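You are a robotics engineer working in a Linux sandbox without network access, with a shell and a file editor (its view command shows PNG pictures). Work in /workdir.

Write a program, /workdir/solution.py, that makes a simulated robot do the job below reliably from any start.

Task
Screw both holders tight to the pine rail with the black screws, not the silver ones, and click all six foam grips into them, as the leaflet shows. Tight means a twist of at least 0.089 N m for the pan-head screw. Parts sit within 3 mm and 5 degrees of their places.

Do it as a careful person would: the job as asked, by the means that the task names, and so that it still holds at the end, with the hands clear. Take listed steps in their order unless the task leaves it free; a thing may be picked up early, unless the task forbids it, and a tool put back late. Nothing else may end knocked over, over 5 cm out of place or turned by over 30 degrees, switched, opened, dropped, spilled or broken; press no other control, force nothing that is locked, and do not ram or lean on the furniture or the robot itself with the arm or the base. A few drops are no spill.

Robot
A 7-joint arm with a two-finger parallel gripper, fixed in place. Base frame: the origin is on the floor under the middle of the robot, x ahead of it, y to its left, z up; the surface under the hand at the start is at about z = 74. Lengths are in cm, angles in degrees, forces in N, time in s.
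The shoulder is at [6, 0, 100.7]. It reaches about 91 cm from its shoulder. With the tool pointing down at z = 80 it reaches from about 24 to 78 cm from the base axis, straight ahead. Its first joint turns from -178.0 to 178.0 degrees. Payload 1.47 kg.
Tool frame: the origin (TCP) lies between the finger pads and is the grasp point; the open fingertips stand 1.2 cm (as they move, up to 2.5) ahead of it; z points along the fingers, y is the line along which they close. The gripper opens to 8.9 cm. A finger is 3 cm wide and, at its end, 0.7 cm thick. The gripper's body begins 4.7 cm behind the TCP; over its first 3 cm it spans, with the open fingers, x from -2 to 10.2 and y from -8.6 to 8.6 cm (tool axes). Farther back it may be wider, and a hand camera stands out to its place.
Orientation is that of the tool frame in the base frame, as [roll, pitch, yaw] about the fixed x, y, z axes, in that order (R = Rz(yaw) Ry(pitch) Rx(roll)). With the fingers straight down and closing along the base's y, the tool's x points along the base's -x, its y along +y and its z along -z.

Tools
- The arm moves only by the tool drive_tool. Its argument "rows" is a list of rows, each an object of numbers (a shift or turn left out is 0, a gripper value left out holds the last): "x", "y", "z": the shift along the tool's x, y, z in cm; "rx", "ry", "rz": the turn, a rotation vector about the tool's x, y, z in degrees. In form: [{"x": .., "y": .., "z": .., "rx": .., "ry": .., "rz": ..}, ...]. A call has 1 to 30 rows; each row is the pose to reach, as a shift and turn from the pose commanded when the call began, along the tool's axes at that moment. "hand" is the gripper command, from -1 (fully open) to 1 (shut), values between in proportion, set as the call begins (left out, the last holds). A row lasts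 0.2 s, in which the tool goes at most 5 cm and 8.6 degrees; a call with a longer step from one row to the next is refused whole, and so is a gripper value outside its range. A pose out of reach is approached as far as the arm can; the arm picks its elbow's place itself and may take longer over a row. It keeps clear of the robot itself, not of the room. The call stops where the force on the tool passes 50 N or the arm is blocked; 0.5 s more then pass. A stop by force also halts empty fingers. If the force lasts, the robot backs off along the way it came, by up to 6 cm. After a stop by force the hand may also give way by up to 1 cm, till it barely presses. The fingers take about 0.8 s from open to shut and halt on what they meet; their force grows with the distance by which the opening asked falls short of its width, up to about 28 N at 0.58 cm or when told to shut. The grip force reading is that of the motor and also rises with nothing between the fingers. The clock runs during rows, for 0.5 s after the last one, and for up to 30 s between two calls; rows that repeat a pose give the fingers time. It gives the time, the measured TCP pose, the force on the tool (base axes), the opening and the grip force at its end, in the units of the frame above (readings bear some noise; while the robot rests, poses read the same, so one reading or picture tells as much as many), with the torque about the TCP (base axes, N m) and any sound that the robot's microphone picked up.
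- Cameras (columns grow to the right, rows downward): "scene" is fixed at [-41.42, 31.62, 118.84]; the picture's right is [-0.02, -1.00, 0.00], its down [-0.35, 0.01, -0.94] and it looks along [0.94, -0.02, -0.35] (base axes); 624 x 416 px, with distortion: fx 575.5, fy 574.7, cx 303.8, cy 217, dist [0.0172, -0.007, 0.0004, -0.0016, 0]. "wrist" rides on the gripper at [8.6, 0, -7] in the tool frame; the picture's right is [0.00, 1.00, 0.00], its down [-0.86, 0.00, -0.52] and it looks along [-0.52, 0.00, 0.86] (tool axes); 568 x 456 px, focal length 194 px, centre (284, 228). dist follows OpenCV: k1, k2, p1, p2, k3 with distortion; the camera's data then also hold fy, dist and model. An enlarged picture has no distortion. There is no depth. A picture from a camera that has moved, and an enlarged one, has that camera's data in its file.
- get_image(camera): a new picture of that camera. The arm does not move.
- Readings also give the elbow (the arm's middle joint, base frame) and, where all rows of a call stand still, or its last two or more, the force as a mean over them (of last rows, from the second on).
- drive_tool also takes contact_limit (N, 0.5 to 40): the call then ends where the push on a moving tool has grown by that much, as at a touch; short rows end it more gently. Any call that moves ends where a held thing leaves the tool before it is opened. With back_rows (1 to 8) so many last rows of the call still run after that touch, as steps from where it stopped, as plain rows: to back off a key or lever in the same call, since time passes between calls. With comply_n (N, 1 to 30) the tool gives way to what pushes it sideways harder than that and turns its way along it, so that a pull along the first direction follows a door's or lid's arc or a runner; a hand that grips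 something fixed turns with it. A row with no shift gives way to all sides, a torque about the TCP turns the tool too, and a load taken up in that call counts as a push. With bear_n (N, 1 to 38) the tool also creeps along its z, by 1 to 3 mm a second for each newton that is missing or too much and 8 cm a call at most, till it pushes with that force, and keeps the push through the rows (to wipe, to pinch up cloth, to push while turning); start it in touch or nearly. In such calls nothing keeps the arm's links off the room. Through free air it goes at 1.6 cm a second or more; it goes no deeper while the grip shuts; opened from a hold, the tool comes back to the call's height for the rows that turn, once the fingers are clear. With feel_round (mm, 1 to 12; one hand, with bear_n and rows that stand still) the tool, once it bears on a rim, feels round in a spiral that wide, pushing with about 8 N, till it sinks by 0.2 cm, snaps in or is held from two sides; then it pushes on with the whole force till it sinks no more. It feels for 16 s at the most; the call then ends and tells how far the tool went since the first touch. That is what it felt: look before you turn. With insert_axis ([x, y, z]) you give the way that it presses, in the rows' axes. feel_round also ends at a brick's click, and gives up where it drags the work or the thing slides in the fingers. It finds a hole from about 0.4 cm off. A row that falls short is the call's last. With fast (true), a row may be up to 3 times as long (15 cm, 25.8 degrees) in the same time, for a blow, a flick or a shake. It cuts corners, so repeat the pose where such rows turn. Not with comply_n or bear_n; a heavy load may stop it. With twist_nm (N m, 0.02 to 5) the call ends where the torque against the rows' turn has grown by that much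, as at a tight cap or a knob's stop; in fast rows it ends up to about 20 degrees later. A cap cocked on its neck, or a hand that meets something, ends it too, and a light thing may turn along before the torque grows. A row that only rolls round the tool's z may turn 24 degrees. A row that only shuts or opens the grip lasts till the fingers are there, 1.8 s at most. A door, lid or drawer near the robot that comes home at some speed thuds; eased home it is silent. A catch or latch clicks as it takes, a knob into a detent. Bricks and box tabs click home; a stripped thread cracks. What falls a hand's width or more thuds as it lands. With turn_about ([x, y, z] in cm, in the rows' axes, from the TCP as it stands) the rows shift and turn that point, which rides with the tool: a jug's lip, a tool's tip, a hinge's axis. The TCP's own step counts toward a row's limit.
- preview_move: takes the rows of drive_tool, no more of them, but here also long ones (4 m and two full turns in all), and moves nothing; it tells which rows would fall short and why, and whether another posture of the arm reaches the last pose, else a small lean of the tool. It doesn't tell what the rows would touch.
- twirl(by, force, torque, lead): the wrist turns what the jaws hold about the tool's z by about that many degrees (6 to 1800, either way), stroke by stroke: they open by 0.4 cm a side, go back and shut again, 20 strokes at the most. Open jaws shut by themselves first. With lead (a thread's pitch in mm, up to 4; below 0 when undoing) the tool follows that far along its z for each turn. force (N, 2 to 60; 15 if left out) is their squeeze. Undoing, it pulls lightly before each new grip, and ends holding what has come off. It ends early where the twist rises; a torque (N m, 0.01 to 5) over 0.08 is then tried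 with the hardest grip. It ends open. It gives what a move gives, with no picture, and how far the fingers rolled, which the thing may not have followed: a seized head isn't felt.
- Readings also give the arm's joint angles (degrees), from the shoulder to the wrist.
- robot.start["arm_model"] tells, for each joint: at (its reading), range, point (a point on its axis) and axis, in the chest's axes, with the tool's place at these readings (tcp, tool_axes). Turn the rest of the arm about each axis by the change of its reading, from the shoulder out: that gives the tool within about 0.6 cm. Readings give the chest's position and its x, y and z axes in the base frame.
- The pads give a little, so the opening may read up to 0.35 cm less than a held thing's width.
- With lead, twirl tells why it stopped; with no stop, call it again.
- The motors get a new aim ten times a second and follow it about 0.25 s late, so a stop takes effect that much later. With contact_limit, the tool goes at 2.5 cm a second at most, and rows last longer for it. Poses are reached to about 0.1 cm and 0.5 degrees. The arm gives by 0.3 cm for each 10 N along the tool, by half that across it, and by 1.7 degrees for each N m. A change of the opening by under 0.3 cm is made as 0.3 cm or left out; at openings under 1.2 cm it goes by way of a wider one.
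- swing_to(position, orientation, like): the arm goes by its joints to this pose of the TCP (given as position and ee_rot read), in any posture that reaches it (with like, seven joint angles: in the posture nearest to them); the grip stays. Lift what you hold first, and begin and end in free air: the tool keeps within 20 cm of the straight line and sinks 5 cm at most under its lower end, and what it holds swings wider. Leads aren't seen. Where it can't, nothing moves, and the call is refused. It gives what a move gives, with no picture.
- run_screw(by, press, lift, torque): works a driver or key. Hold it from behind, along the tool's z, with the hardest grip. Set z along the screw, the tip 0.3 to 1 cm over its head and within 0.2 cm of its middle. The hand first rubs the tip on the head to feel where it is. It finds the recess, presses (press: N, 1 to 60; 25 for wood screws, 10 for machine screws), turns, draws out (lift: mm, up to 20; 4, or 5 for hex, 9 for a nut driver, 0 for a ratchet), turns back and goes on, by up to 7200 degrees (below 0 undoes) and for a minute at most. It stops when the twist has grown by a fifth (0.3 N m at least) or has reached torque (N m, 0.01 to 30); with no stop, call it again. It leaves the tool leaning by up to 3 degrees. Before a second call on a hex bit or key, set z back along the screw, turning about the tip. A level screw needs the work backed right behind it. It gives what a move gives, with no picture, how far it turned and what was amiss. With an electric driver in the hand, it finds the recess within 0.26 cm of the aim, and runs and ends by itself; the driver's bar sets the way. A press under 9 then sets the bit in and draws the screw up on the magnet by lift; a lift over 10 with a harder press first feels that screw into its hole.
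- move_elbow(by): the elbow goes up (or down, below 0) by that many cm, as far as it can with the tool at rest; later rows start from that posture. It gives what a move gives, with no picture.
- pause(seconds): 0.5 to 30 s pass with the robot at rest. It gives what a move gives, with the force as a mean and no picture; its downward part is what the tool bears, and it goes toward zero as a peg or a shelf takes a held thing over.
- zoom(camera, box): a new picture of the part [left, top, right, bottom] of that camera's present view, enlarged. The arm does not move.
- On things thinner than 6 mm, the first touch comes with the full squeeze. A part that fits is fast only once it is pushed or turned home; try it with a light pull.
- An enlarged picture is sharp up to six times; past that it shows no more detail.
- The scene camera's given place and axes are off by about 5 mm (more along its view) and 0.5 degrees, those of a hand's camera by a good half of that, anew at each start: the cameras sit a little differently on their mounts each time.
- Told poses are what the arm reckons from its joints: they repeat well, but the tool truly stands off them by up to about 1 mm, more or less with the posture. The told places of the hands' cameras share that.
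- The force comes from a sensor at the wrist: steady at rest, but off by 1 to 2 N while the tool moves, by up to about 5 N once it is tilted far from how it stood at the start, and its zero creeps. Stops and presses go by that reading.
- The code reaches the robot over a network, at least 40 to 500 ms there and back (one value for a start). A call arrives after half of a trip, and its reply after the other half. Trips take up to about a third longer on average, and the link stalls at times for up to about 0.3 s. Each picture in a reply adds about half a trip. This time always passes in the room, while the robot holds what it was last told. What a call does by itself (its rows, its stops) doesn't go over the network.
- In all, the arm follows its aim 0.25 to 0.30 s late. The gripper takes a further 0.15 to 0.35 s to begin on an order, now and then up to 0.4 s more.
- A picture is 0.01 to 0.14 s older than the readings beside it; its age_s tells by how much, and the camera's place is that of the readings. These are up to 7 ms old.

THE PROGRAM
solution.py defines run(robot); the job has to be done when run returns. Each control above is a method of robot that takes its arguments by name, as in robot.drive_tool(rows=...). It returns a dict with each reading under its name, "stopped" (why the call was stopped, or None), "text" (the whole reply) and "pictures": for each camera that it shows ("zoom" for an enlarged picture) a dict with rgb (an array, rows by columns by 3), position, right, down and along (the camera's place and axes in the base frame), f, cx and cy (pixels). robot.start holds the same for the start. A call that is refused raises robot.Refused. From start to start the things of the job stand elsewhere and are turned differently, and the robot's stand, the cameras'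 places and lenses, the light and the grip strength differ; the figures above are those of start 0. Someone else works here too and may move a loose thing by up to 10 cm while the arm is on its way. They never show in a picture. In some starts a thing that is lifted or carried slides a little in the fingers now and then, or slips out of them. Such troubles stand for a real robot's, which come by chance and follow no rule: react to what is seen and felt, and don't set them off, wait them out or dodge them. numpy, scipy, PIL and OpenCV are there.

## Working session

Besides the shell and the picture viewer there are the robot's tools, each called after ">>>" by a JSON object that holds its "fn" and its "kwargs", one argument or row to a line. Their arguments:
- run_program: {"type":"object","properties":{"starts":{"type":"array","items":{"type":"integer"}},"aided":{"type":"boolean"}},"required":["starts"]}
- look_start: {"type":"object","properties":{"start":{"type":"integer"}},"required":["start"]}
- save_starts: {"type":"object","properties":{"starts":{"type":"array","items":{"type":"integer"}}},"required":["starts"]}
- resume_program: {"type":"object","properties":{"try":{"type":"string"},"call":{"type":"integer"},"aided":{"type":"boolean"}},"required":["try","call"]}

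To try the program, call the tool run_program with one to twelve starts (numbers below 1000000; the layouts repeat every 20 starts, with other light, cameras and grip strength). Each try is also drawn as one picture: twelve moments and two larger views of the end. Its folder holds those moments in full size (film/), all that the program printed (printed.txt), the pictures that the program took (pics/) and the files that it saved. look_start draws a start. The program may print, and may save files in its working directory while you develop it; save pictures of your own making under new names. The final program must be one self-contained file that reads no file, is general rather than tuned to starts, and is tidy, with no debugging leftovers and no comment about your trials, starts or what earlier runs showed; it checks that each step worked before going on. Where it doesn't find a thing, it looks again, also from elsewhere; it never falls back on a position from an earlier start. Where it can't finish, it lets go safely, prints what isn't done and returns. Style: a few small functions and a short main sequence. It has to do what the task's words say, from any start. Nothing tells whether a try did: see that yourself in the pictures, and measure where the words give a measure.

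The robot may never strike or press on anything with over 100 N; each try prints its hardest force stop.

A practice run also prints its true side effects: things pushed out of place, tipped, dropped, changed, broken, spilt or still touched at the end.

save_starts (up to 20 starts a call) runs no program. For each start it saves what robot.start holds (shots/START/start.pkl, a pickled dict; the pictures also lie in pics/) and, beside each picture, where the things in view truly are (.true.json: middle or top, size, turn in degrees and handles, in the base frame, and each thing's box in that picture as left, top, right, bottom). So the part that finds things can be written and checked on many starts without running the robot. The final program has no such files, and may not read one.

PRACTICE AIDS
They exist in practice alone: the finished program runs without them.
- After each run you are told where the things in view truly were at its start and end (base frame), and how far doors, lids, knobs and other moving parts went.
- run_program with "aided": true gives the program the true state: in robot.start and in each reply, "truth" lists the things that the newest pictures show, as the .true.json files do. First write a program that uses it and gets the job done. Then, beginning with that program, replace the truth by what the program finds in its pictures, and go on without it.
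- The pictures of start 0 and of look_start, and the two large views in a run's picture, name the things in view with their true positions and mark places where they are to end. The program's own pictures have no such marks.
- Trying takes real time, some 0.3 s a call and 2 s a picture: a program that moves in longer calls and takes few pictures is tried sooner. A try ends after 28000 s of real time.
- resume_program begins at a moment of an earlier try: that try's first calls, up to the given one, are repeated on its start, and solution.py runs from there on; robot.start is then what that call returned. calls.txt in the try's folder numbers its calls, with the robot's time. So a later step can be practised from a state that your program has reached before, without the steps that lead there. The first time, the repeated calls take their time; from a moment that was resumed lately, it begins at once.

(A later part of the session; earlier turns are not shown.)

>>> {"fn": "run_program", "kwargs": {
  "starts": [222,223,224,225,226,228,232,233,235,241,248,250]
}}

```text
start 222: the program ran to its end; ended at 1702 s after 959 calls; force stops 0; side effects: none; picture: runs/136_start222/film.png
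truly, at the start (base frame, cm): three-slot holder middle [19.1, 37.3, 77.0], turned -141.0 degrees; three-slot holder middle [54.2, -6.0, 77.0], turned 148.0 degrees; foam grip middle [36.4, 57.6, 75.3], turned 141.0 degrees; foam grip middle [14.8, 73.1, 75.3], turned -152.0 degrees; foam grip middle [21.0, 55.1, 75.3], turned -117.0 degrees; foam grip middle [28.9, 58.7, 75.3], turned 142.0 degrees; foam grip middle [5.3, 52.5, 75.3], turned 41.0 degrees; foam grip middle [12.4, 61.5, 75.3], turned 0.0 degrees; pan-head screw middle [52.8, 10.9, 74.3], turned -112.0 degrees; rack top rail middle [49.0, 31.6, 75.9], turned -45.0 degrees; electric cross screwdriver middle [80.6, 11.6, 89.9], turned -25.0 degrees; screw block middle [62.1, -2.7, 75.1], turned -45.0 degrees; way bar (green end pushed in: it drives in; red: o middle [80.4, 11.2, 84.8], slid to 0.5 (shut -0.5, open 0.5); leaflet middle [68.4, 51.2, 87.3], turned -50.0 degrees; electric cross screwdriver shaft middle [80.6, 11.6, 79.5], turned to 0.0 degrees (shut 0.0, open 360.0); tool block middle [80.6, 11.7, 77.5], turned -25.0 degrees
truly, at the end (base frame, cm): three-slot holder middle [40.8, 39.7, 80.5], turned 135.0 degrees; three-slot holder middle [57.1, 23.4, 80.5], turned 135.0 degrees; foam grip middle [37.1, 43.4, 81.2], turned 135.0 degrees; foam grip middle [60.8, 19.7, 81.2], turned -45.0 degrees; foam grip middle [44.5, 36.0, 81.2], turned -45.0 degrees; foam grip middle [40.8, 39.7, 81.2], turned -45.0 degrees; foam grip middle [57.1, 23.4, 81.2], turned -45.0 degrees; foam grip middle [53.4, 27.0, 81.2], turned -45.0 degrees; pan-head screw middle [47.4, 33.1, 77.4], turned -89.0 degrees; pan-head screw middle [50.5, 30.0, 77.4], turned 97.0 degrees; rack top rail middle [49.0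, 31.6, 75.9], turned -45.0 degrees; screw block middle [62.1, -2.7, 75.1], turned -45.0 degrees; electric cross screwdriver middle [80.4, 11.8, 89.9], turned -24.0 degrees; leaflet middle [68.4, 51.2, 87.3], turned -50.0 degrees; boxed screw middle [12.7, 44.9, 74.7], turned -147.0 degrees; boxed screw middle [10.8, 43.0, 74.7], turned 85.0 degrees
truly, parts that move: way bar (green end pushed in: it drives in; red: o slides from -5 (shut) to 5 (open) mm: 5 at the start, 5 to 5 on the way, 5 at the end; electric cross screwdriver shaft turns from 0 (shut) to 360 (open) degrees: 0 at the start, -8985.2 to 0 on the way, -8985.2 at the end
Trouble: a foam grip pops out again.

start 223: the program ran to its end; ended at 1629 s after 788 calls; force stops 0; side effects: none; picture: runs/136_start223/film.png
truly, at the start (base frame, cm): three-slot holder middle [25.5, 46.1, 77.0], turned -40.0 degrees; three-slot holder middle [40.5, 24.8, 77.0], turned -50.0 degrees; foam grip middle [21.5, 63.9, 75.3], turned -144.0 degrees; foam grip middle [14.2, 68.7, 75.3], turned 173.0 degrees; foam grip middle [45.9, 63.1, 75.3], turned 40.0 degrees; foam grip middle [44.4, 70.5, 75.3], turned -167.0 degrees; foam grip middle [18.2, 42.0, 75.3], turned -41.0 degrees; foam grip middle [25.1, 36.4, 75.3], turned 52.0 degrees; pan-head screw middle [61.1, -3.5, 74.3], turned -72.0 degrees; pan-head screw middle [33.9, 20.3, 74.3], turned -174.0 degrees; boxed screw middle [9.1, 55.5, 74.7], turned -147.0 degrees; boxed screw middle [7.2, 53.6, 74.7], turned 85.0 degrees; screw carton middle [6.6, 55.6, 74.8], turned -41.0 degrees; boxed screw middle [6.0, 57.9, 74.7], turned -88.0 degrees; boxed screw middle [4.4, 56.2, 74.7], turned -102.0 degrees; rack top rail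 middle [45.5, 42.2, 75.9], turned -45.0 degrees
truly, at the end (base frame, cm): three-slot holder middle [37.3, 50.2, 80.5], turned -45.0 degrees; three-slot holder middle [53.5, 34.0, 80.5], turned -45.0 degrees; foam grip middle [53.5, 34.0, 81.2], turned -45.0 degrees; foam grip middle [57.2, 30.3, 81.2], turned -45.0 degrees; foam grip middle [33.6, 53.9, 81.2], turned 135.0 degrees; foam grip middle [49.9, 37.7, 81.2], turned -45.0 degrees; foam grip middle [40.9, 46.6, 81.2], turned -45.0 degrees; foam grip middle [37.3, 50.2, 81.2], turned 135.0 degrees; pan-head screw middle [60.1, 27.4, 77.4], turned -95.0 degrees; pan-head screw middle [46.9, 40.6, 77.4], turned 136.0 degrees; pan-head screw middle [30.7, 56.9, 77.4], turned 110.0 degrees; pan-head screw middle [43.8, 43.7, 77.4], turned -96.0 degrees; rack top rail middle [45.4, 42.2, 75.9], turned -45.0 degrees; electric cross screwdriver middle [74.2, 23.1, 89.9], turned -19.0 degrees; leaflet middle [70.2, 52.4, 87.3], turned -44.0 degrees; way bar (green end pushed in: it drives in; red: o middle [74.1, 22.6, 84.8], slid to 0.5 (shut -0.5, open 0.5)
truly, parts that move: way bar (green end pushed in: it drives in; red: o slides from -5 (shut) to 5 (open) mm: 5 at the start, 5 to 5 on the way, 5 at the end; electric cross screwdriver shaft turns from 0 (shut) to 360 (open) degrees: 0 at the start, -8987.1 to 0 on the way, -8987.1 at the end

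start 224: the program ran to its end; ended at 1769 s after 871 calls; force stops 0; side effects: none; picture: runs/136_start224/film.png
truly, at the start (base frame, cm): three-slot holder middle [45.2, 50.8, 77.0], turned -39.0 degrees; three-slot holder middle [56.0, 12.1, 77.0], turned 134.0 degrees; foam grip middle [13.8, 38.1, 75.3], turned 145.0 degrees; foam grip middle [15.1, 56.2, 75.3], turned 1.0 degrees; foam grip middle [21.0, 73.1, 75.3], turned -23.0 degrees; foam grip middle [35.8, 67.3, 75.3], turned 158.0 degrees; foam grip middle [3.4, 67.4, 75.3], turned 122.0 degrees; foam grip middle [16.1, 45.0, 75.3], turned -165.0 degrees; pan-head screw middle [43.9, 14.3, 74.3], turned 154.0 degrees; pan-head screw middle [40.0, 11.6, 74.3], turned -97.0 degrees; pan-head screw middle [61.7, -13.6, 74.3], turned -76.0 degrees; boxed screw middle [7.2, 46.5, 74.7], turned 85.0 degrees; boxed screw middle [9.1, 48.4, 74.7], turned -147.0 degrees; screw carton middle [6.6, 48.6, 74.8], turned -41.0 degrees; boxed screw middle [4.4, 49.1, 74.7], turned -102.0 degrees; boxed screw middle [6.0, 50.8, 74.7], turned -88.0 degrees
truly, at the end (base frame, cm): three-slot holder middle [37.1, 43.3, 80.5], turned -45.0 degrees; three-slot holder middle [53.5, 27.0, 80.5], turned 135.0 degrees; foam grip middle [37.1, 43.3, 81.2], turned 135.0 degrees; foam grip middle [49.8, 30.7, 81.2], turned -45.0 degrees; foam grip middle [53.5, 27.0, 81.2], turned -44.0 degrees; foam grip middle [40.8, 39.6, 81.2], turned 135.0 degrees; foam grip middle [57.2, 23.3, 81.2], turned -45.0 degrees; foam grip middle [33.5, 47.0, 81.2], turned 135.0 degrees; pan-head screw middle [46.9, 33.6, 77.4], turned 105.0 degrees; pan-head screw middle [43.8, 36.7, 77.4], turned -120.0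 degrees; pan-head screw middle [60.0, 20.4, 77.4], turned -71.0 degrees; rack top rail middle [45.3, 35.1, 75.9], turned -45.0 degrees; screw block middle [58.5, 0.8, 75.1], turned -45.0 degrees; electric cross screwdriver middle [78.6, 22.7, 89.9], turned -69.0 degrees; leaflet middle [64.5, 56.6, 87.3], turned -41.0 degrees; boxed screw middle [9.1, 48.4, 74.7], turned -147.0 degrees
truly, parts that move: way bar (green end pushed in: it drives in; red: o slides from -5 (shut) to 5 (open) mm: 5 at the start, 5 to 5 on the way, 5 at the end; electric cross screwdriver shaft turns from 0 (shut) to 360 (open) degrees: 0 at the start, -9074 to 0 on the way, -9074 at the end
Trouble: the fingers met something beside a screw.

start 225: the program ran to its end; ended at 1846 s after 907 calls; force stops 0; side effects: none; picture: runs/136_start225/film.png
truly, at the start (base frame, cm): three-slot holder middle [41.6, 19.2, 77.0], turned -61.0 degrees; three-slot holder middle [53.1, -6.0, 77.0], turned -49.0 degrees; foam grip middle [22.1, 34.9, 75.3], turned 131.0 degrees; foam grip middle [54.6, 41.8, 75.3], turned -14.0 degrees; foam grip middle [29.0, 28.2, 75.3], turned 82.0 degrees; foam grip middle [28.6, 56.9, 75.3], turned 78.0 degrees; foam grip middle [30.5, 18.0, 75.3], turned -76.0 degrees; foam grip middle [27.4, 72.6, 75.3], turned -164.0 degrees; pan-head screw middle [58.6, 3.4, 74.3], turned -112.0 degrees; pan-head screw middle [68.0, -21.2, 74.3], turned 134.0 degrees; pan-head screw middle [35.6, 13.7, 74.3], turned -151.0 degrees; rack top rail middle [52.5, 28.1, 75.9], turned -45.0 degrees; boxed screw middle [16.2, 41.4, 74.7], turned -147.0 degrees; leaflet middle [71.4, 49.1, 87.3], turned -53.0 degrees; boxed screw middle [14.3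, 39.4, 74.7], turned 85.0 degrees; screw carton middle [13.6, 41.5, 74.8], turned -41.0 degrees
truly, at the end (base frame, cm): three-slot holder middle [44.4, 36.1, 80.5], turned -45.0 degrees; three-slot holder middle [60.6, 19.9, 80.5], turned -45.0 degrees; foam grip middle [56.9, 23.5, 81.2], turned 136.0 degrees; foam grip middle [40.7, 39.8, 81.2], turned 135.0 degrees; foam grip middle [44.4, 36.1, 81.2], turned 135.0 degrees; foam grip middle [60.6, 19.9, 81.2], turned -45.0 degrees; foam grip middle [48.1, 32.4, 81.2], turned 135.0 degrees; foam grip middle [64.3, 16.2, 81.2], turned 135.0 degrees; pan-head screw middle [54.1, 26.4, 77.4], turned 132.0 degrees; pan-head screw middle [50.9, 29.5, 77.4], turned -120.0 degrees; rack top rail middle [52.5, 28.0, 75.9], turned -45.0 degrees; electric cross screwdriver middle [81.3, 8.9, 89.9], turned -46.0 degrees; way bar (green end pushed in: it drives in; red: o middle [81.1, 8.6, 84.8], slid to 0.5 (shut -0.5, open 0.5); screw block middle [65.6, -6.2, 75.1], turned -45.0 degrees; leaflet middle [71.4, 49.1, 87.3], turned -53.0 degrees; boxed screw middle [16.2, 41.4, 74.7], turned -147.0 degrees
truly, parts that move: way bar (green end pushed in: it drives in; red: o slides from -5 (shut) to 5 (open) mm: 5 at the start, 5 to 5 on the way, 5 at the end; electric cross screwdriver shaft turns from 0 (shut) to 360 (open) degrees: 0 at the start, -8946.4 to 0 on the way, -8946.4 at the end
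Trouble: the screw is not in the fingers as it should be.

start 226: the program ran to its end; ended at 1665 s after 900 calls; force stops 0; side effects: none; picture: runs/136_start226/film.png
truly, at the start (base frame, cm): three-slot holder middle [27.6, 30.6, 77.0], turned -43.0 degrees; three-slot holder middle [48.3, 11.6, 77.0], turned -43.0 degrees; foam grip middle [24.7, 71.6, 75.3], turned -5.0 degrees; foam grip middle [29.8, 53.8, 75.3], turned -174.0 degrees; foam grip middle [19.0, 50.4, 75.3], turned -108.0 degrees; foam grip middle [58.3, 63.3, 75.3], turned -128.0 degrees; foam grip middle [5.4, 46.3, 75.3], turned -19.0 degrees; foam grip middle [39.9, 27.2, 75.3], turned -47.0 degrees; pan-head screw middle [35.7, 10.6, 74.3], turned -31.0 degrees; pan-head screw middle [42.3, 5.8, 74.3], turned 113.0 degrees; pan-head screw middle [56.1, -1.5, 74.3], turned 146.0 degrees; boxed screw middle [16.2, 41.4, 74.7], turned -147.0 degrees; boxed screw middle [14.3, 39.4, 74.7], turned 85.0 degrees; screw carton middle [13.6, 41.5, 74.8], turned -41.0 degrees; boxed screw middle [13.1, 43.7, 74.7], turned -88.0 degrees; boxed screw middle [11.4, 42.0, 74.7], turned -102.0 degrees
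truly, at the end (base frame, cm): three-slot holder middle [44.3, 36.3, 80.5], turned -45.0 degrees; three-slot holder middle [60.6, 20.0, 80.5], turned -45.0 degrees; foam grip middle [24.7, 71.6, 75.3], turned -5.0 degrees; foam grip middle [29.8, 53.8, 75.3], turned -174.0 degrees; foam grip middle [19.0, 50.4, 75.3], turned -108.0 degrees; foam grip middle [58.3, 63.2, 75.3], turned -129.0 degrees; foam grip middle [5.4, 46.3, 75.3], turned -19.0 degrees; foam grip middle [39.9, 27.2, 75.3], turned -47.0 degrees; pan-head screw middle [54.1, 26.6, 78.5], turned 174.0 degrees; pan-head screw middle [37.7, 42.8, 78.5], turned 154.0 degrees; pan-head screw middle [50.9, 29.7, 78.5], turned -51.0 degrees; pan-head screw middle [71.3, 11.0, 76.1], turned -96.0 degrees; rack top rail middle [52.5, 28.1, 75.9], turned -45.0 degrees; electric cross screwdriver middle [77.5, 2.2, 89.9], turned -49.0 degrees; way bar (green end pushed in: it drives in; red: o middle [77.1, 1.9, 84.8], slid to 0.5 (shut -0.5, open 0.5); leaflet middle [75.5, 41.6, 87.3], turned -48.0 degrees
truly, parts that move: way bar (green end pushed in: it drives in; red: o slides from -5 (shut) to 5 (open) mm: 5 at the start, 5 to 5 on the way, 5 at the end; electric cross screwdriver shaft turns from 0 (shut) to 360 (open) degrees: 0 at the start, 0 to 0 on the way, 0 at the end
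Trouble: the screw is not in the fingers as it should be.
Trouble: a screw is not where it was seen.
Trouble: a screw is not where it was seen.
Trouble: a screw is not where it was seen.
Trouble: a screw is not where it was seen.
Trouble: a screw is not where it was seen.
Trouble: a screw has been moved.
Trouble: a screw is not where it was seen.
Trouble: a screw has been moved.
Trouble: a screw is not where it was seen.
Trouble: there is no room to take a screw.
Trouble: a screw is not where it was seen.
Not done: start screw 1 9.3
Not done: drive screw 0 -9.3
Not done: drive screw 0 9.3
Not done: drive screw 1 -9.3
Not done: drive screw 1 9.3
Not done: put driver back
Not done: fit foam 0 -5.2
Not done: fit foam 0 0.0
Not done: fit foam 0 5.2
Not done: fit foam 1 -5.2
Not done: fit foam 1 0.0
Not done: fit foam 1 5.2
Not done: secure foams

start 228: the program ran to its end; ended at 1706 s after 892 calls; force stops 0; side effects: none; picture: runs/136_start228/film.png
truly, at the start (base frame, cm): three-slot holder middle [41.2, 12.7, 77.0], turned 91.0 degrees; three-slot holder middle [43.6, -21.0, 77.0], turned -96.0 degrees; foam grip middle [56.5, 29.7, 75.3], turned 43.0 degrees; foam grip middle [47.0, 39.9, 75.3], turned -109.0 degrees; foam grip middle [55.4, 36.4, 75.3], turned -12.0 degrees; foam grip middle [64.8, 38.7, 75.3], turned -175.0 degrees; foam grip middle [68.2, 29.0, 75.3], turned -33.0 degrees; foam grip middle [66.7, -6.1, 75.3], turned 9.0 degrees; boxed screw middle [38.0, 27.8, 74.7], turned 40.0 degrees; boxed screw middle [40.7, 27.8, 74.7], turned 168.0 degrees; boxed screw middle [37.8, 31.6, 74.7], turned -147.0 degrees; screw carton middle [39.0, 29.7, 74.8], turned -86.0 degrees; boxed screw middle [40.2, 31.7, 74.7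], turned -133.0 degrees
truly, at the end (base frame, cm): three-slot holder middle [56.9, 4.1, 80.5], turned 90.0 degrees; three-slot holder middle [56.9, -18.8, 80.5], turned -90.0 degrees; foam grip middle [56.9, 4.1, 81.2], turned -90.0 degrees; foam grip middle [56.9, -24.0, 81.2], turned -90.0 degrees; foam grip middle [56.9, -13.6, 81.2], turned -90.0 degrees; foam grip middle [56.9, -18.8, 81.2], turned -90.0 degrees; foam grip middle [56.9, -1.1, 81.2], turned -90.0 degrees; foam grip middle [56.9, 9.3, 81.2], turned 89.0 degrees; pan-head screw middle [56.9, -5.1, 77.4], turned 72.0 degrees; pan-head screw middle [56.9, -28.1, 77.4], turned 169.0 degrees; pan-head screw middle [56.9, -9.5, 77.4], turned 56.0 degrees; rack top rail middle [56.9, -7.3, 75.9], turned -90.0 degrees; electric cross screwdriver middle [58.0, -42.9, 89.9], turned -66.0 degrees; way bar (green end pushed in: it drives in; red: o middle [57.4, -43.0, 84.9], slid to 0.5 (shut -0.5, open 0.5); screw block middle [42.0, -40.8, 75.1], turned -90.0 degrees; leaflet middle [84.0, -1.4, 87.3], turned -92.0 degrees
truly, parts that move: way bar (green end pushed in: it drives in; red: o slides from -5 (shut) to 5 (open) mm: 5 at the start, 5 to 5 on the way, 5 at the end; electric cross screwdriver shaft turns from 0 (shut) to 360 (open) degrees: 0 at the start, -9073.5 to 0 on the way, -9073.5 at the end
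Trouble: the fingers met something beside a screw.

start 232: the program ran to its end; ended at 1841 s after 1080 calls; force stops 0; side effects: none; picture: runs/136_start232/film.png
truly, at the start (base frame, cm): three-slot holder middle [33.5, 29.8, 77.0], turned 64.0 degrees; three-slot holder middle [43.5, 20.1, 77.0], turned -147.0 degrees; foam grip middle [17.5, 65.0, 75.3], turned -100.0 degrees; foam grip middle [18.6, 37.7, 75.3], turned -66.0 degrees; foam grip middle [27.5, 46.1, 75.3], turned -49.0 degrees; foam grip middle [45.1, 57.0, 75.3], turned 72.0 degrees; foam grip middle [16.6, 45.7, 75.3], turned -115.0 degrees; foam grip middle [20.3, 78.7, 75.3], turned -137.0 degrees; pan-head screw middle [50.0, 14.5, 74.3], turned -53.0 degrees; electric cross screwdriver middle [73.9, 13.0, 89.9], turned -56.0 degrees; way bar (green end pushed in: it drives in; red: o middle [73.5, 12.7, 84.8], slid to 0.5 (shut -0.5, open 0.5); screw block middle [62.1, 4.4, 75.1], turned -45.0 degrees; rack top rail middle [49.0, 38.7, 75.9], turned -45.0 degrees; tool block middle [74.0, 13.0, 77.5], turned -56.0 degrees
truly, at the end (base frame, cm): three-slot holder middle [40.7, 46.8, 80.5], turned 135.0 degrees; three-slot holder middle [57.0, 30.5, 80.5], turned 135.0 degrees; foam grip middle [57.0, 30.5, 81.2], turned 135.0 degrees; foam grip middle [44.4, 43.2, 81.2], turned -45.0 degrees; foam grip middle [40.7, 46.8, 81.2], turned -45.0 degrees; foam grip middle [37.0, 50.5, 81.2], turned 135.0 degrees; foam grip middle [53.3, 34.2, 81.2], turned -44.0 degrees; foam grip middle [60.7, 26.9, 81.2], turned -45.0 degrees; pan-head screw middle [63.6, 24.0, 77.4], turned -144.0 degrees; pan-head screw middle [50.4, 37.1, 77.4], turned 90.0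 degrees; pan-head screw middle [47.3, 40.2, 77.4], turned -126.0 degrees; rack top rail middle [48.9, 38.7, 75.9], turned -45.0 degrees; electric cross screwdriver middle [73.9, 12.9, 89.9], turned -54.0 degrees; way bar (green end pushed in: it drives in; red: o middle [73.5, 12.6, 84.8], slid to 0.5 (shut -0.5, open 0.5); screw block middle [62.1, 4.4, 75.1], turned -45.0 degrees; electric cross screwdriver shaft middle [74.0, 13.0, 79.5], turned to -8948.0 degrees (shut 0.0, open 360.0)
truly, parts that move: way bar (green end pushed in: it drives in; red: o slides from -5 (shut) to 5 (open) mm: 5 at the start, 5 to 5 on the way, 5 at the end; electric cross screwdriver shaft turns from 0 (shut) to 360 (open) degrees: 0 at the start, -8948 to 0 on the way, -8948 at the end
Trouble: the foam grip is not in the fingers as it should be.
Trouble: stopped in row 7: the held thing left the tool; the commanded pose is now the measured one.

start 233: the program ran to its end; ended at 1843 s after 970 calls; force stops 0; side effects: none; picture: runs/136_start233/film.png
truly, at the start (base frame, cm): three-slot holder middle [26.0, 39.5, 77.0], turned 177.0 degrees; three-slot holder middle [41.1, 19.5, 77.0], turned 101.0 degrees; foam grip middle [9.6, 56.8, 75.3], turned 31.0 degrees; foam grip middle [33.7, 57.4, 75.3], turned -130.0 degrees; foam grip middle [29.4, 61.0, 75.3], turned -49.0 degrees; foam grip middle [37.5, 63.9, 75.3], turned 177.0 degrees; foam grip middle [54.7, 46.4, 75.3], turned -59.0 degrees; foam grip middle [26.3, 71.8, 75.3], turned -48.0 degrees; rack top rail middle [52.5, 35.1, 75.9], turned -45.0 degrees
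truly, at the end (base frame, cm): three-slot holder middle [44.4, 43.1, 80.5], turned 135.0 degrees; three-slot holder middle [60.6, 26.8, 80.5], turned 135.0 degrees; foam grip middle [64.3, 23.1, 81.2], turned 135.0 degrees; foam grip middle [40.7, 46.8, 81.2], turned 135.0 degrees; foam grip middle [57.0, 30.5, 81.2], turned -45.0 degrees; foam grip middle [48.1, 39.4, 81.2], turned -45.0 degrees; foam grip middle [44.4, 43.1, 81.2], turned -45.0 degrees; foam grip middle [60.6, 26.8, 81.2], turned -45.0 degrees; pan-head screw middle [54.1, 33.4, 77.4], turned 98.0 degrees; pan-head screw middle [51.0, 36.6, 77.4], turned -89.0 degrees; rack top rail middle [52.5, 35.0, 75.9], turned -45.0 degrees; leaflet middle [73.0, 52.1, 87.3], turned -56.0 degrees; screw block middle [65.6, 0.8, 75.1], turned -45.0 degrees; boxed screw middle [16.2, 48.4, 74.7], turned -147.0 degrees; boxed screw middle [14.3, 46.5, 74.7], turned 85.0 degrees; electric cross screwdriver middle [85.9, 15.6, 89.9], turned -78.0 degrees
truly, parts that move: way bar (green end pushed in: it drives in; red: o slides from -5 (shut) to 5 (open) mm: 5 at the start, 5 to 5 on the way, 5 at the end; electric cross screwdriver shaft turns from 0 (shut) to 360 (open) degrees: 0 at the start, -8912.9 to 0 on the way, -8912.9 at the end
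Trouble: a holder has been moved.
Trouble: the screw is not in the fingers as it should be.

start 235: the program ran to its end; ended at 1531 s after 893 calls; force stops 0; side effects: none; picture: runs/136_start235/film.png
truly, at the start (base frame, cm): three-slot holder middle [36.9, 33.7, 77.0], turned 117.0 degrees; three-slot holder middle [50.8, 13.6, 77.0], turned -53.0 degrees; foam grip middle [26.7, 53.8, 75.3], turned 101.0 degrees; foam grip middle [16.3, 50.0, 75.3], turned -160.0 degrees; foam grip middle [51.7, 59.7, 75.3], turned 142.0 degrees; foam grip middle [35.0, 21.7, 75.3], turned 151.0 degrees; foam grip middle [39.7, 56.5, 75.3], turned 87.0 degrees; foam grip middle [58.1, 45.9, 75.3], turned 72.0 degrees; pan-head screw middle [58.7, -1.6, 74.3], turned 117.0 degrees; pan-head screw middle [63.8, -9.6, 74.3], turned -124.0 degrees; boxed screw middle [23.3, 41.4, 74.7], turned -147.0 degrees; boxed screw middle [21.4, 39.4, 74.7], turned 85.0 degrees; screw carton middle [20.7, 41.5, 74.8], turned -41.0 degrees; boxed screw middle [20.2, 43.7, 74.7], turned -88.0 degrees; boxed screw middle [18.5, 42.0, 74.7], turned -102.0 degrees; rack top rail middle [59.6, 28.1, 75.9], turned -45.0 degrees
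truly, at the end (base frame, cm): three-slot holder middle [51.4, 36.1, 80.5], turned 135.0 degrees; three-slot holder middle [67.7, 19.8, 80.5], turned -45.0 degrees; foam grip middle [67.7, 19.8, 81.2], turned 135.0 degrees; foam grip middle [71.4, 16.2, 81.2], turned 135.0 degrees; foam grip middle [55.1, 32.4, 81.2], turned 135.0 degrees; foam grip middle [51.4, 36.1, 81.2], turned 135.0 degrees; foam grip middle [64.0, 23.5, 81.2], turned 135.0 degrees; foam grip middle [47.8, 39.8, 81.2], turned 135.0 degrees; pan-head screw middle [61.1, 26.4, 77.4], turned 139.0 degrees; pan-head screw middle [58.0, 29.5, 77.4], turned -120.0 degrees; rack top rail middle [59.6, 28.0, 75.9], turned -45.0 degrees; electric cross screwdriver middle [80.1, -0.8, 89.9], turned -32.0 degrees; way bar (green end pushed in: it drives in; red: o middle [79.9, -1.3, 84.8], slid to 0.5 (shut -0.5, open 0.5); electric cross screwdriver shaft middle [80.2, -0.9, 79.5], turned to -8957.2 degrees (shut 0.0, open 360.0); screw block middle [72.7, -6.2, 75.1], turned -45.0 degrees; tool block middle [80.2, -0.9, 77.5], turned -31.0 degrees
truly, parts that move: way bar (green end pushed in: it drives in; red: o slides from -5 (shut) to 5 (open) mm: 5 at the start, 5 to 5 on the way, 5 at the end; electric cross screwdriver shaft turns from 0 (shut) to 360 (open) degrees: 0 at the start, -8957.2 to 0 on the way, -8957.2 at the end
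Trouble: a screw is not tight.

start 241: the program ran to its end; ended at 1732 s after 864 calls; force stops 0; side effects: none; picture: runs/136_start241/film.png
truly, at the start (base frame, cm): three-slot holder middle [26.2, 31.8, 77.0], turned -53.0 degrees; three-slot holder middle [39.4, 31.9, 77.0], turned 129.0 degrees; foam grip middle [11.0, 62.4, 75.3], turned 130.0 degrees; foam grip middle [31.0, 66.1, 75.3], turned 146.0 degrees; foam grip middle [51.7, 49.0, 75.3], turned 110.0 degrees; foam grip middle [37.4, 60.7, 75.3], turned -138.0 degrees; foam grip middle [25.5, 71.4, 75.3], turned -171.0 degrees; foam grip middle [23.8, 61.9, 75.3], turned 165.0 degrees; pan-head screw middle [54.4, 7.6, 74.4], turned -102.0 degrees; pan-head screw middle [53.5, 17.7, 74.3], turned -113.0 degrees; pan-head screw middle [56.3, 1.8, 74.3], turned -150.0 degrees
truly, at the end (base frame, cm): three-slot holder middle [60.5, 27.0, 80.5], turned -45.0 degrees; three-slot holder middle [44.3, 43.3, 80.5], turned 135.0 degrees; foam grip middle [64.2, 23.3, 81.2], turned 135.0 degrees; foam grip middle [48.0, 39.6, 81.2], turned -45.0 degrees; foam grip middle [40.7, 46.9, 81.2], turned 135.0 degrees; foam grip middle [44.3, 43.3, 81.2], turned -45.0 degrees; foam grip middle [60.5, 27.0, 81.2], turned -45.0 degrees; foam grip middle [56.8, 30.6, 81.2], turned -45.0 degrees; pan-head screw middle [54.0, 33.5, 77.4], turned 99.0 degrees; pan-head screw middle [50.9, 36.6, 77.4], turned 166.0 degrees; rack top rail middle [52.5, 35.1, 75.9], turned -45.0 degrees; leaflet middle [68.9, 52.8, 87.3], turned -44.0 degrees; electric cross screwdriver middle [82.6, 22.7, 89.9], turned -12.0 degrees; way bar (green end pushed in: it drives in; red: o middle [82.6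, 22.2, 84.8], slid to 0.5 (shut -0.5, open 0.5); screw block middle [65.6, 0.8, 75.1], turned -45.0 degrees; boxed screw middle [16.2, 48.4, 74.7], turned -147.0 degrees
truly, parts that move: way bar (green end pushed in: it drives in; red: o slides from -5 (shut) to 5 (open) mm: 5 at the start, 5 to 5 on the way, 5 at the end; electric cross screwdriver shaft turns from 0 (shut) to 360 (open) degrees: 0 at the start, -8910.8 to 0 on the way, -8910.8 at the end
Trouble: stopped in row 5: the held thing left the tool; the commanded pose is now the measured one.

start 248: the program ran to its end; ended at 1717 s after 918 calls; force stops 0; side effects: none; picture: runs/136_start248/film.png
truly, at the start (base frame, cm): three-slot holder middle [41.2, 12.7, 77.0], turned 91.0 degrees; three-slot holder middle [43.6, -21.0, 77.0], turned -96.0 degrees; foam grip middle [56.5, 29.7, 75.3], turned 43.0 degrees; foam grip middle [47.0, 39.9, 75.3], turned -109.0 degrees; foam grip middle [55.4, 36.4, 75.3], turned -12.0 degrees; foam grip middle [64.8, 38.7, 75.3], turned -175.0 degrees; foam grip middle [68.2, 29.0, 75.3], turned -33.0 degrees; foam grip middle [66.7, -6.1, 75.3], turned 9.0 degrees; pan-head screw middle [49.1, -20.4, 74.3], turned 156.0 degrees; boxed screw middle [40.7, 27.8, 74.7], turned 168.0 degrees; boxed screw middle [40.2, 31.7, 74.7], turned -133.0 degrees; boxed screw middle [38.0, 27.8, 74.7], turned 40.0 degrees; screw carton middle [39.0, 29.7, 74.8], turned -86.0 degrees; boxed screw middle [37.8, 31.6, 74.7], turned -147.0 degrees
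truly, at the end (base frame, cm): three-slot holder middle [56.9, 4.3, 80.5], turned 90.0 degrees; three-slot holder middle [56.9, -18.8, 80.5], turned -90.0 degrees; foam grip middle [56.9, 4.3, 81.2], turned -90.0 degrees; foam grip middle [56.9, -24.0, 81.2], turned -90.0 degrees; foam grip middle [56.9, -13.6, 81.2], turned -90.0 degrees; foam grip middle [56.9, -18.8, 81.2], turned -90.0 degrees; foam grip middle [56.9, -0.9, 81.2], turned 90.0 degrees; foam grip middle [56.9, 9.5, 81.2], turned 90.0 degrees; pan-head screw middle [56.9, -5.1, 77.4], turned 75.0 degrees; pan-head screw middle [56.9, -28.1, 77.4], turned -176.0 degrees; pan-head screw middle [56.9, -9.5, 77.4], turned 54.0 degrees; rack top rail middle [56.9, -7.3, 75.9], turned -90.0 degrees; electric cross screwdriver middle [57.5, -42.5, 89.9], turned -66.0 degrees; way bar (green end pushed in: it drives in; red: o middle [57.1, -42.8, 84.8], slid to 0.5 (shut -0.5, open 0.5); screw block middle [42.0, -40.8, 75.1], turned -90.0 degrees; leaflet middle [84.0, -1.4, 87.3], turned -92.0 degrees
truly, parts that move: way bar (green end pushed in: it drives in; red: o slides from -5 (shut) to 5 (open) mm: 5 at the start, 5 to 5 on the way, 5 at the end; electric cross screwdriver shaft turns from 0 (shut) to 360 (open) degrees: 0 at the start, -9022.9 to 0 on the way, -9022.9 at the end
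Trouble: the screw is not in the fingers as it should be.
Trouble: a screw has been moved.

start 250: the program ran to its end; ended at 1791 s after 1050 calls; force stops 0; side effects: none; picture: runs/136_start250/film.png
truly, at the start (base frame, cm): three-slot holder middle [24.1, 33.4, 77.0], turned -168.0 degrees; three-slot holder middle [39.5, 12.7, 77.0], turned -46.0 degrees; foam grip middle [50.4, 45.4, 75.3], turned 53.0 degrees; foam grip middle [30.7, 61.2, 75.3], turned 134.0 degrees; foam grip middle [23.3, 68.3, 75.3], turned -46.0 degrees; foam grip middle [23.7, 53.1, 75.3], turned 138.0 degrees; foam grip middle [37.9, 63.4, 75.3], turned -58.0 degrees; foam grip middle [41.8, 21.2, 75.3], turned -23.0 degrees; pan-head screw middle [49.9, 16.7, 74.3], turned -31.0 degrees; boxed screw middle [16.2, 41.4, 74.7], turned -147.0 degrees; boxed screw middle [14.3, 39.4, 74.7], turned 85.0 degrees; boxed screw middle [13.1, 43.7, 74.7], turned -88.0 degrees; boxed screw middle [11.4, 42.0, 74.7], turned -102.0 degrees; screw carton middle [13.6, 41.5, 74.8], turned -41.0 degrees
truly, at the end (base frame, cm): three-slot holder middle [44.2, 36.2, 80.5], turned 135.0 degrees; three-slot holder middle [60.5, 19.9, 80.5], turned -45.0 degrees; foam grip middle [40.5, 39.9, 81.2], turned -45.0 degrees; foam grip middle [60.5, 19.9, 81.2], turned -45.0 degrees; foam grip middle [64.2, 16.2, 81.2], turned 135.0 degrees; foam grip middle [47.9, 32.5, 81.2], turned -45.0 degrees; foam grip middle [56.9, 23.5, 81.2], turned -45.0 degrees; foam grip middle [44.2, 36.2, 81.2], turned -45.0 degrees; pan-head screw middle [54.0, 26.5, 77.4], turned -142.0 degrees; pan-head screw middle [50.9, 29.6, 77.4], turned -138.0 degrees; rack top rail middle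 [52.4, 28.1, 75.9], turned -45.0 degrees; electric cross screwdriver middle [80.6, 8.3, 89.9], turned -28.0 degrees; leaflet middle [74.6, 41.6, 87.3], turned -43.0 degrees; way bar (green end pushed in: it drives in; red: o middle [80.3, 7.9, 84.8], slid to 0.5 (shut -0.5, open 0.5); screw block middle [65.6, -6.2, 75.1], turned -45.0 degrees; electric cross screwdriver shaft middle [80.4, 8.4, 79.5], turned to -8924.2 degrees (shut 0.0, open 360.0)
truly, parts that move: way bar (green end pushed in: it drives in; red: o slides from -5 (shut) to 5 (open) mm: 5 at the start, 5 to 5 on the way, 5 at the end; electric cross screwdriver shaft turns from 0 (shut) to 360 (open) degrees: 0 at the start, -8924.2 to 0 on the way, -8924.2 at the end
Trouble: stopped in row 3: the held thing left the tool; the commanded pose is now the measured one.
Trouble: stopped in row 12: the held thing left the tool; the commanded pose is now the measured one.
Trouble: stopped in row 4: the held thing left the tool; the commanded pose is now the measured one.
```

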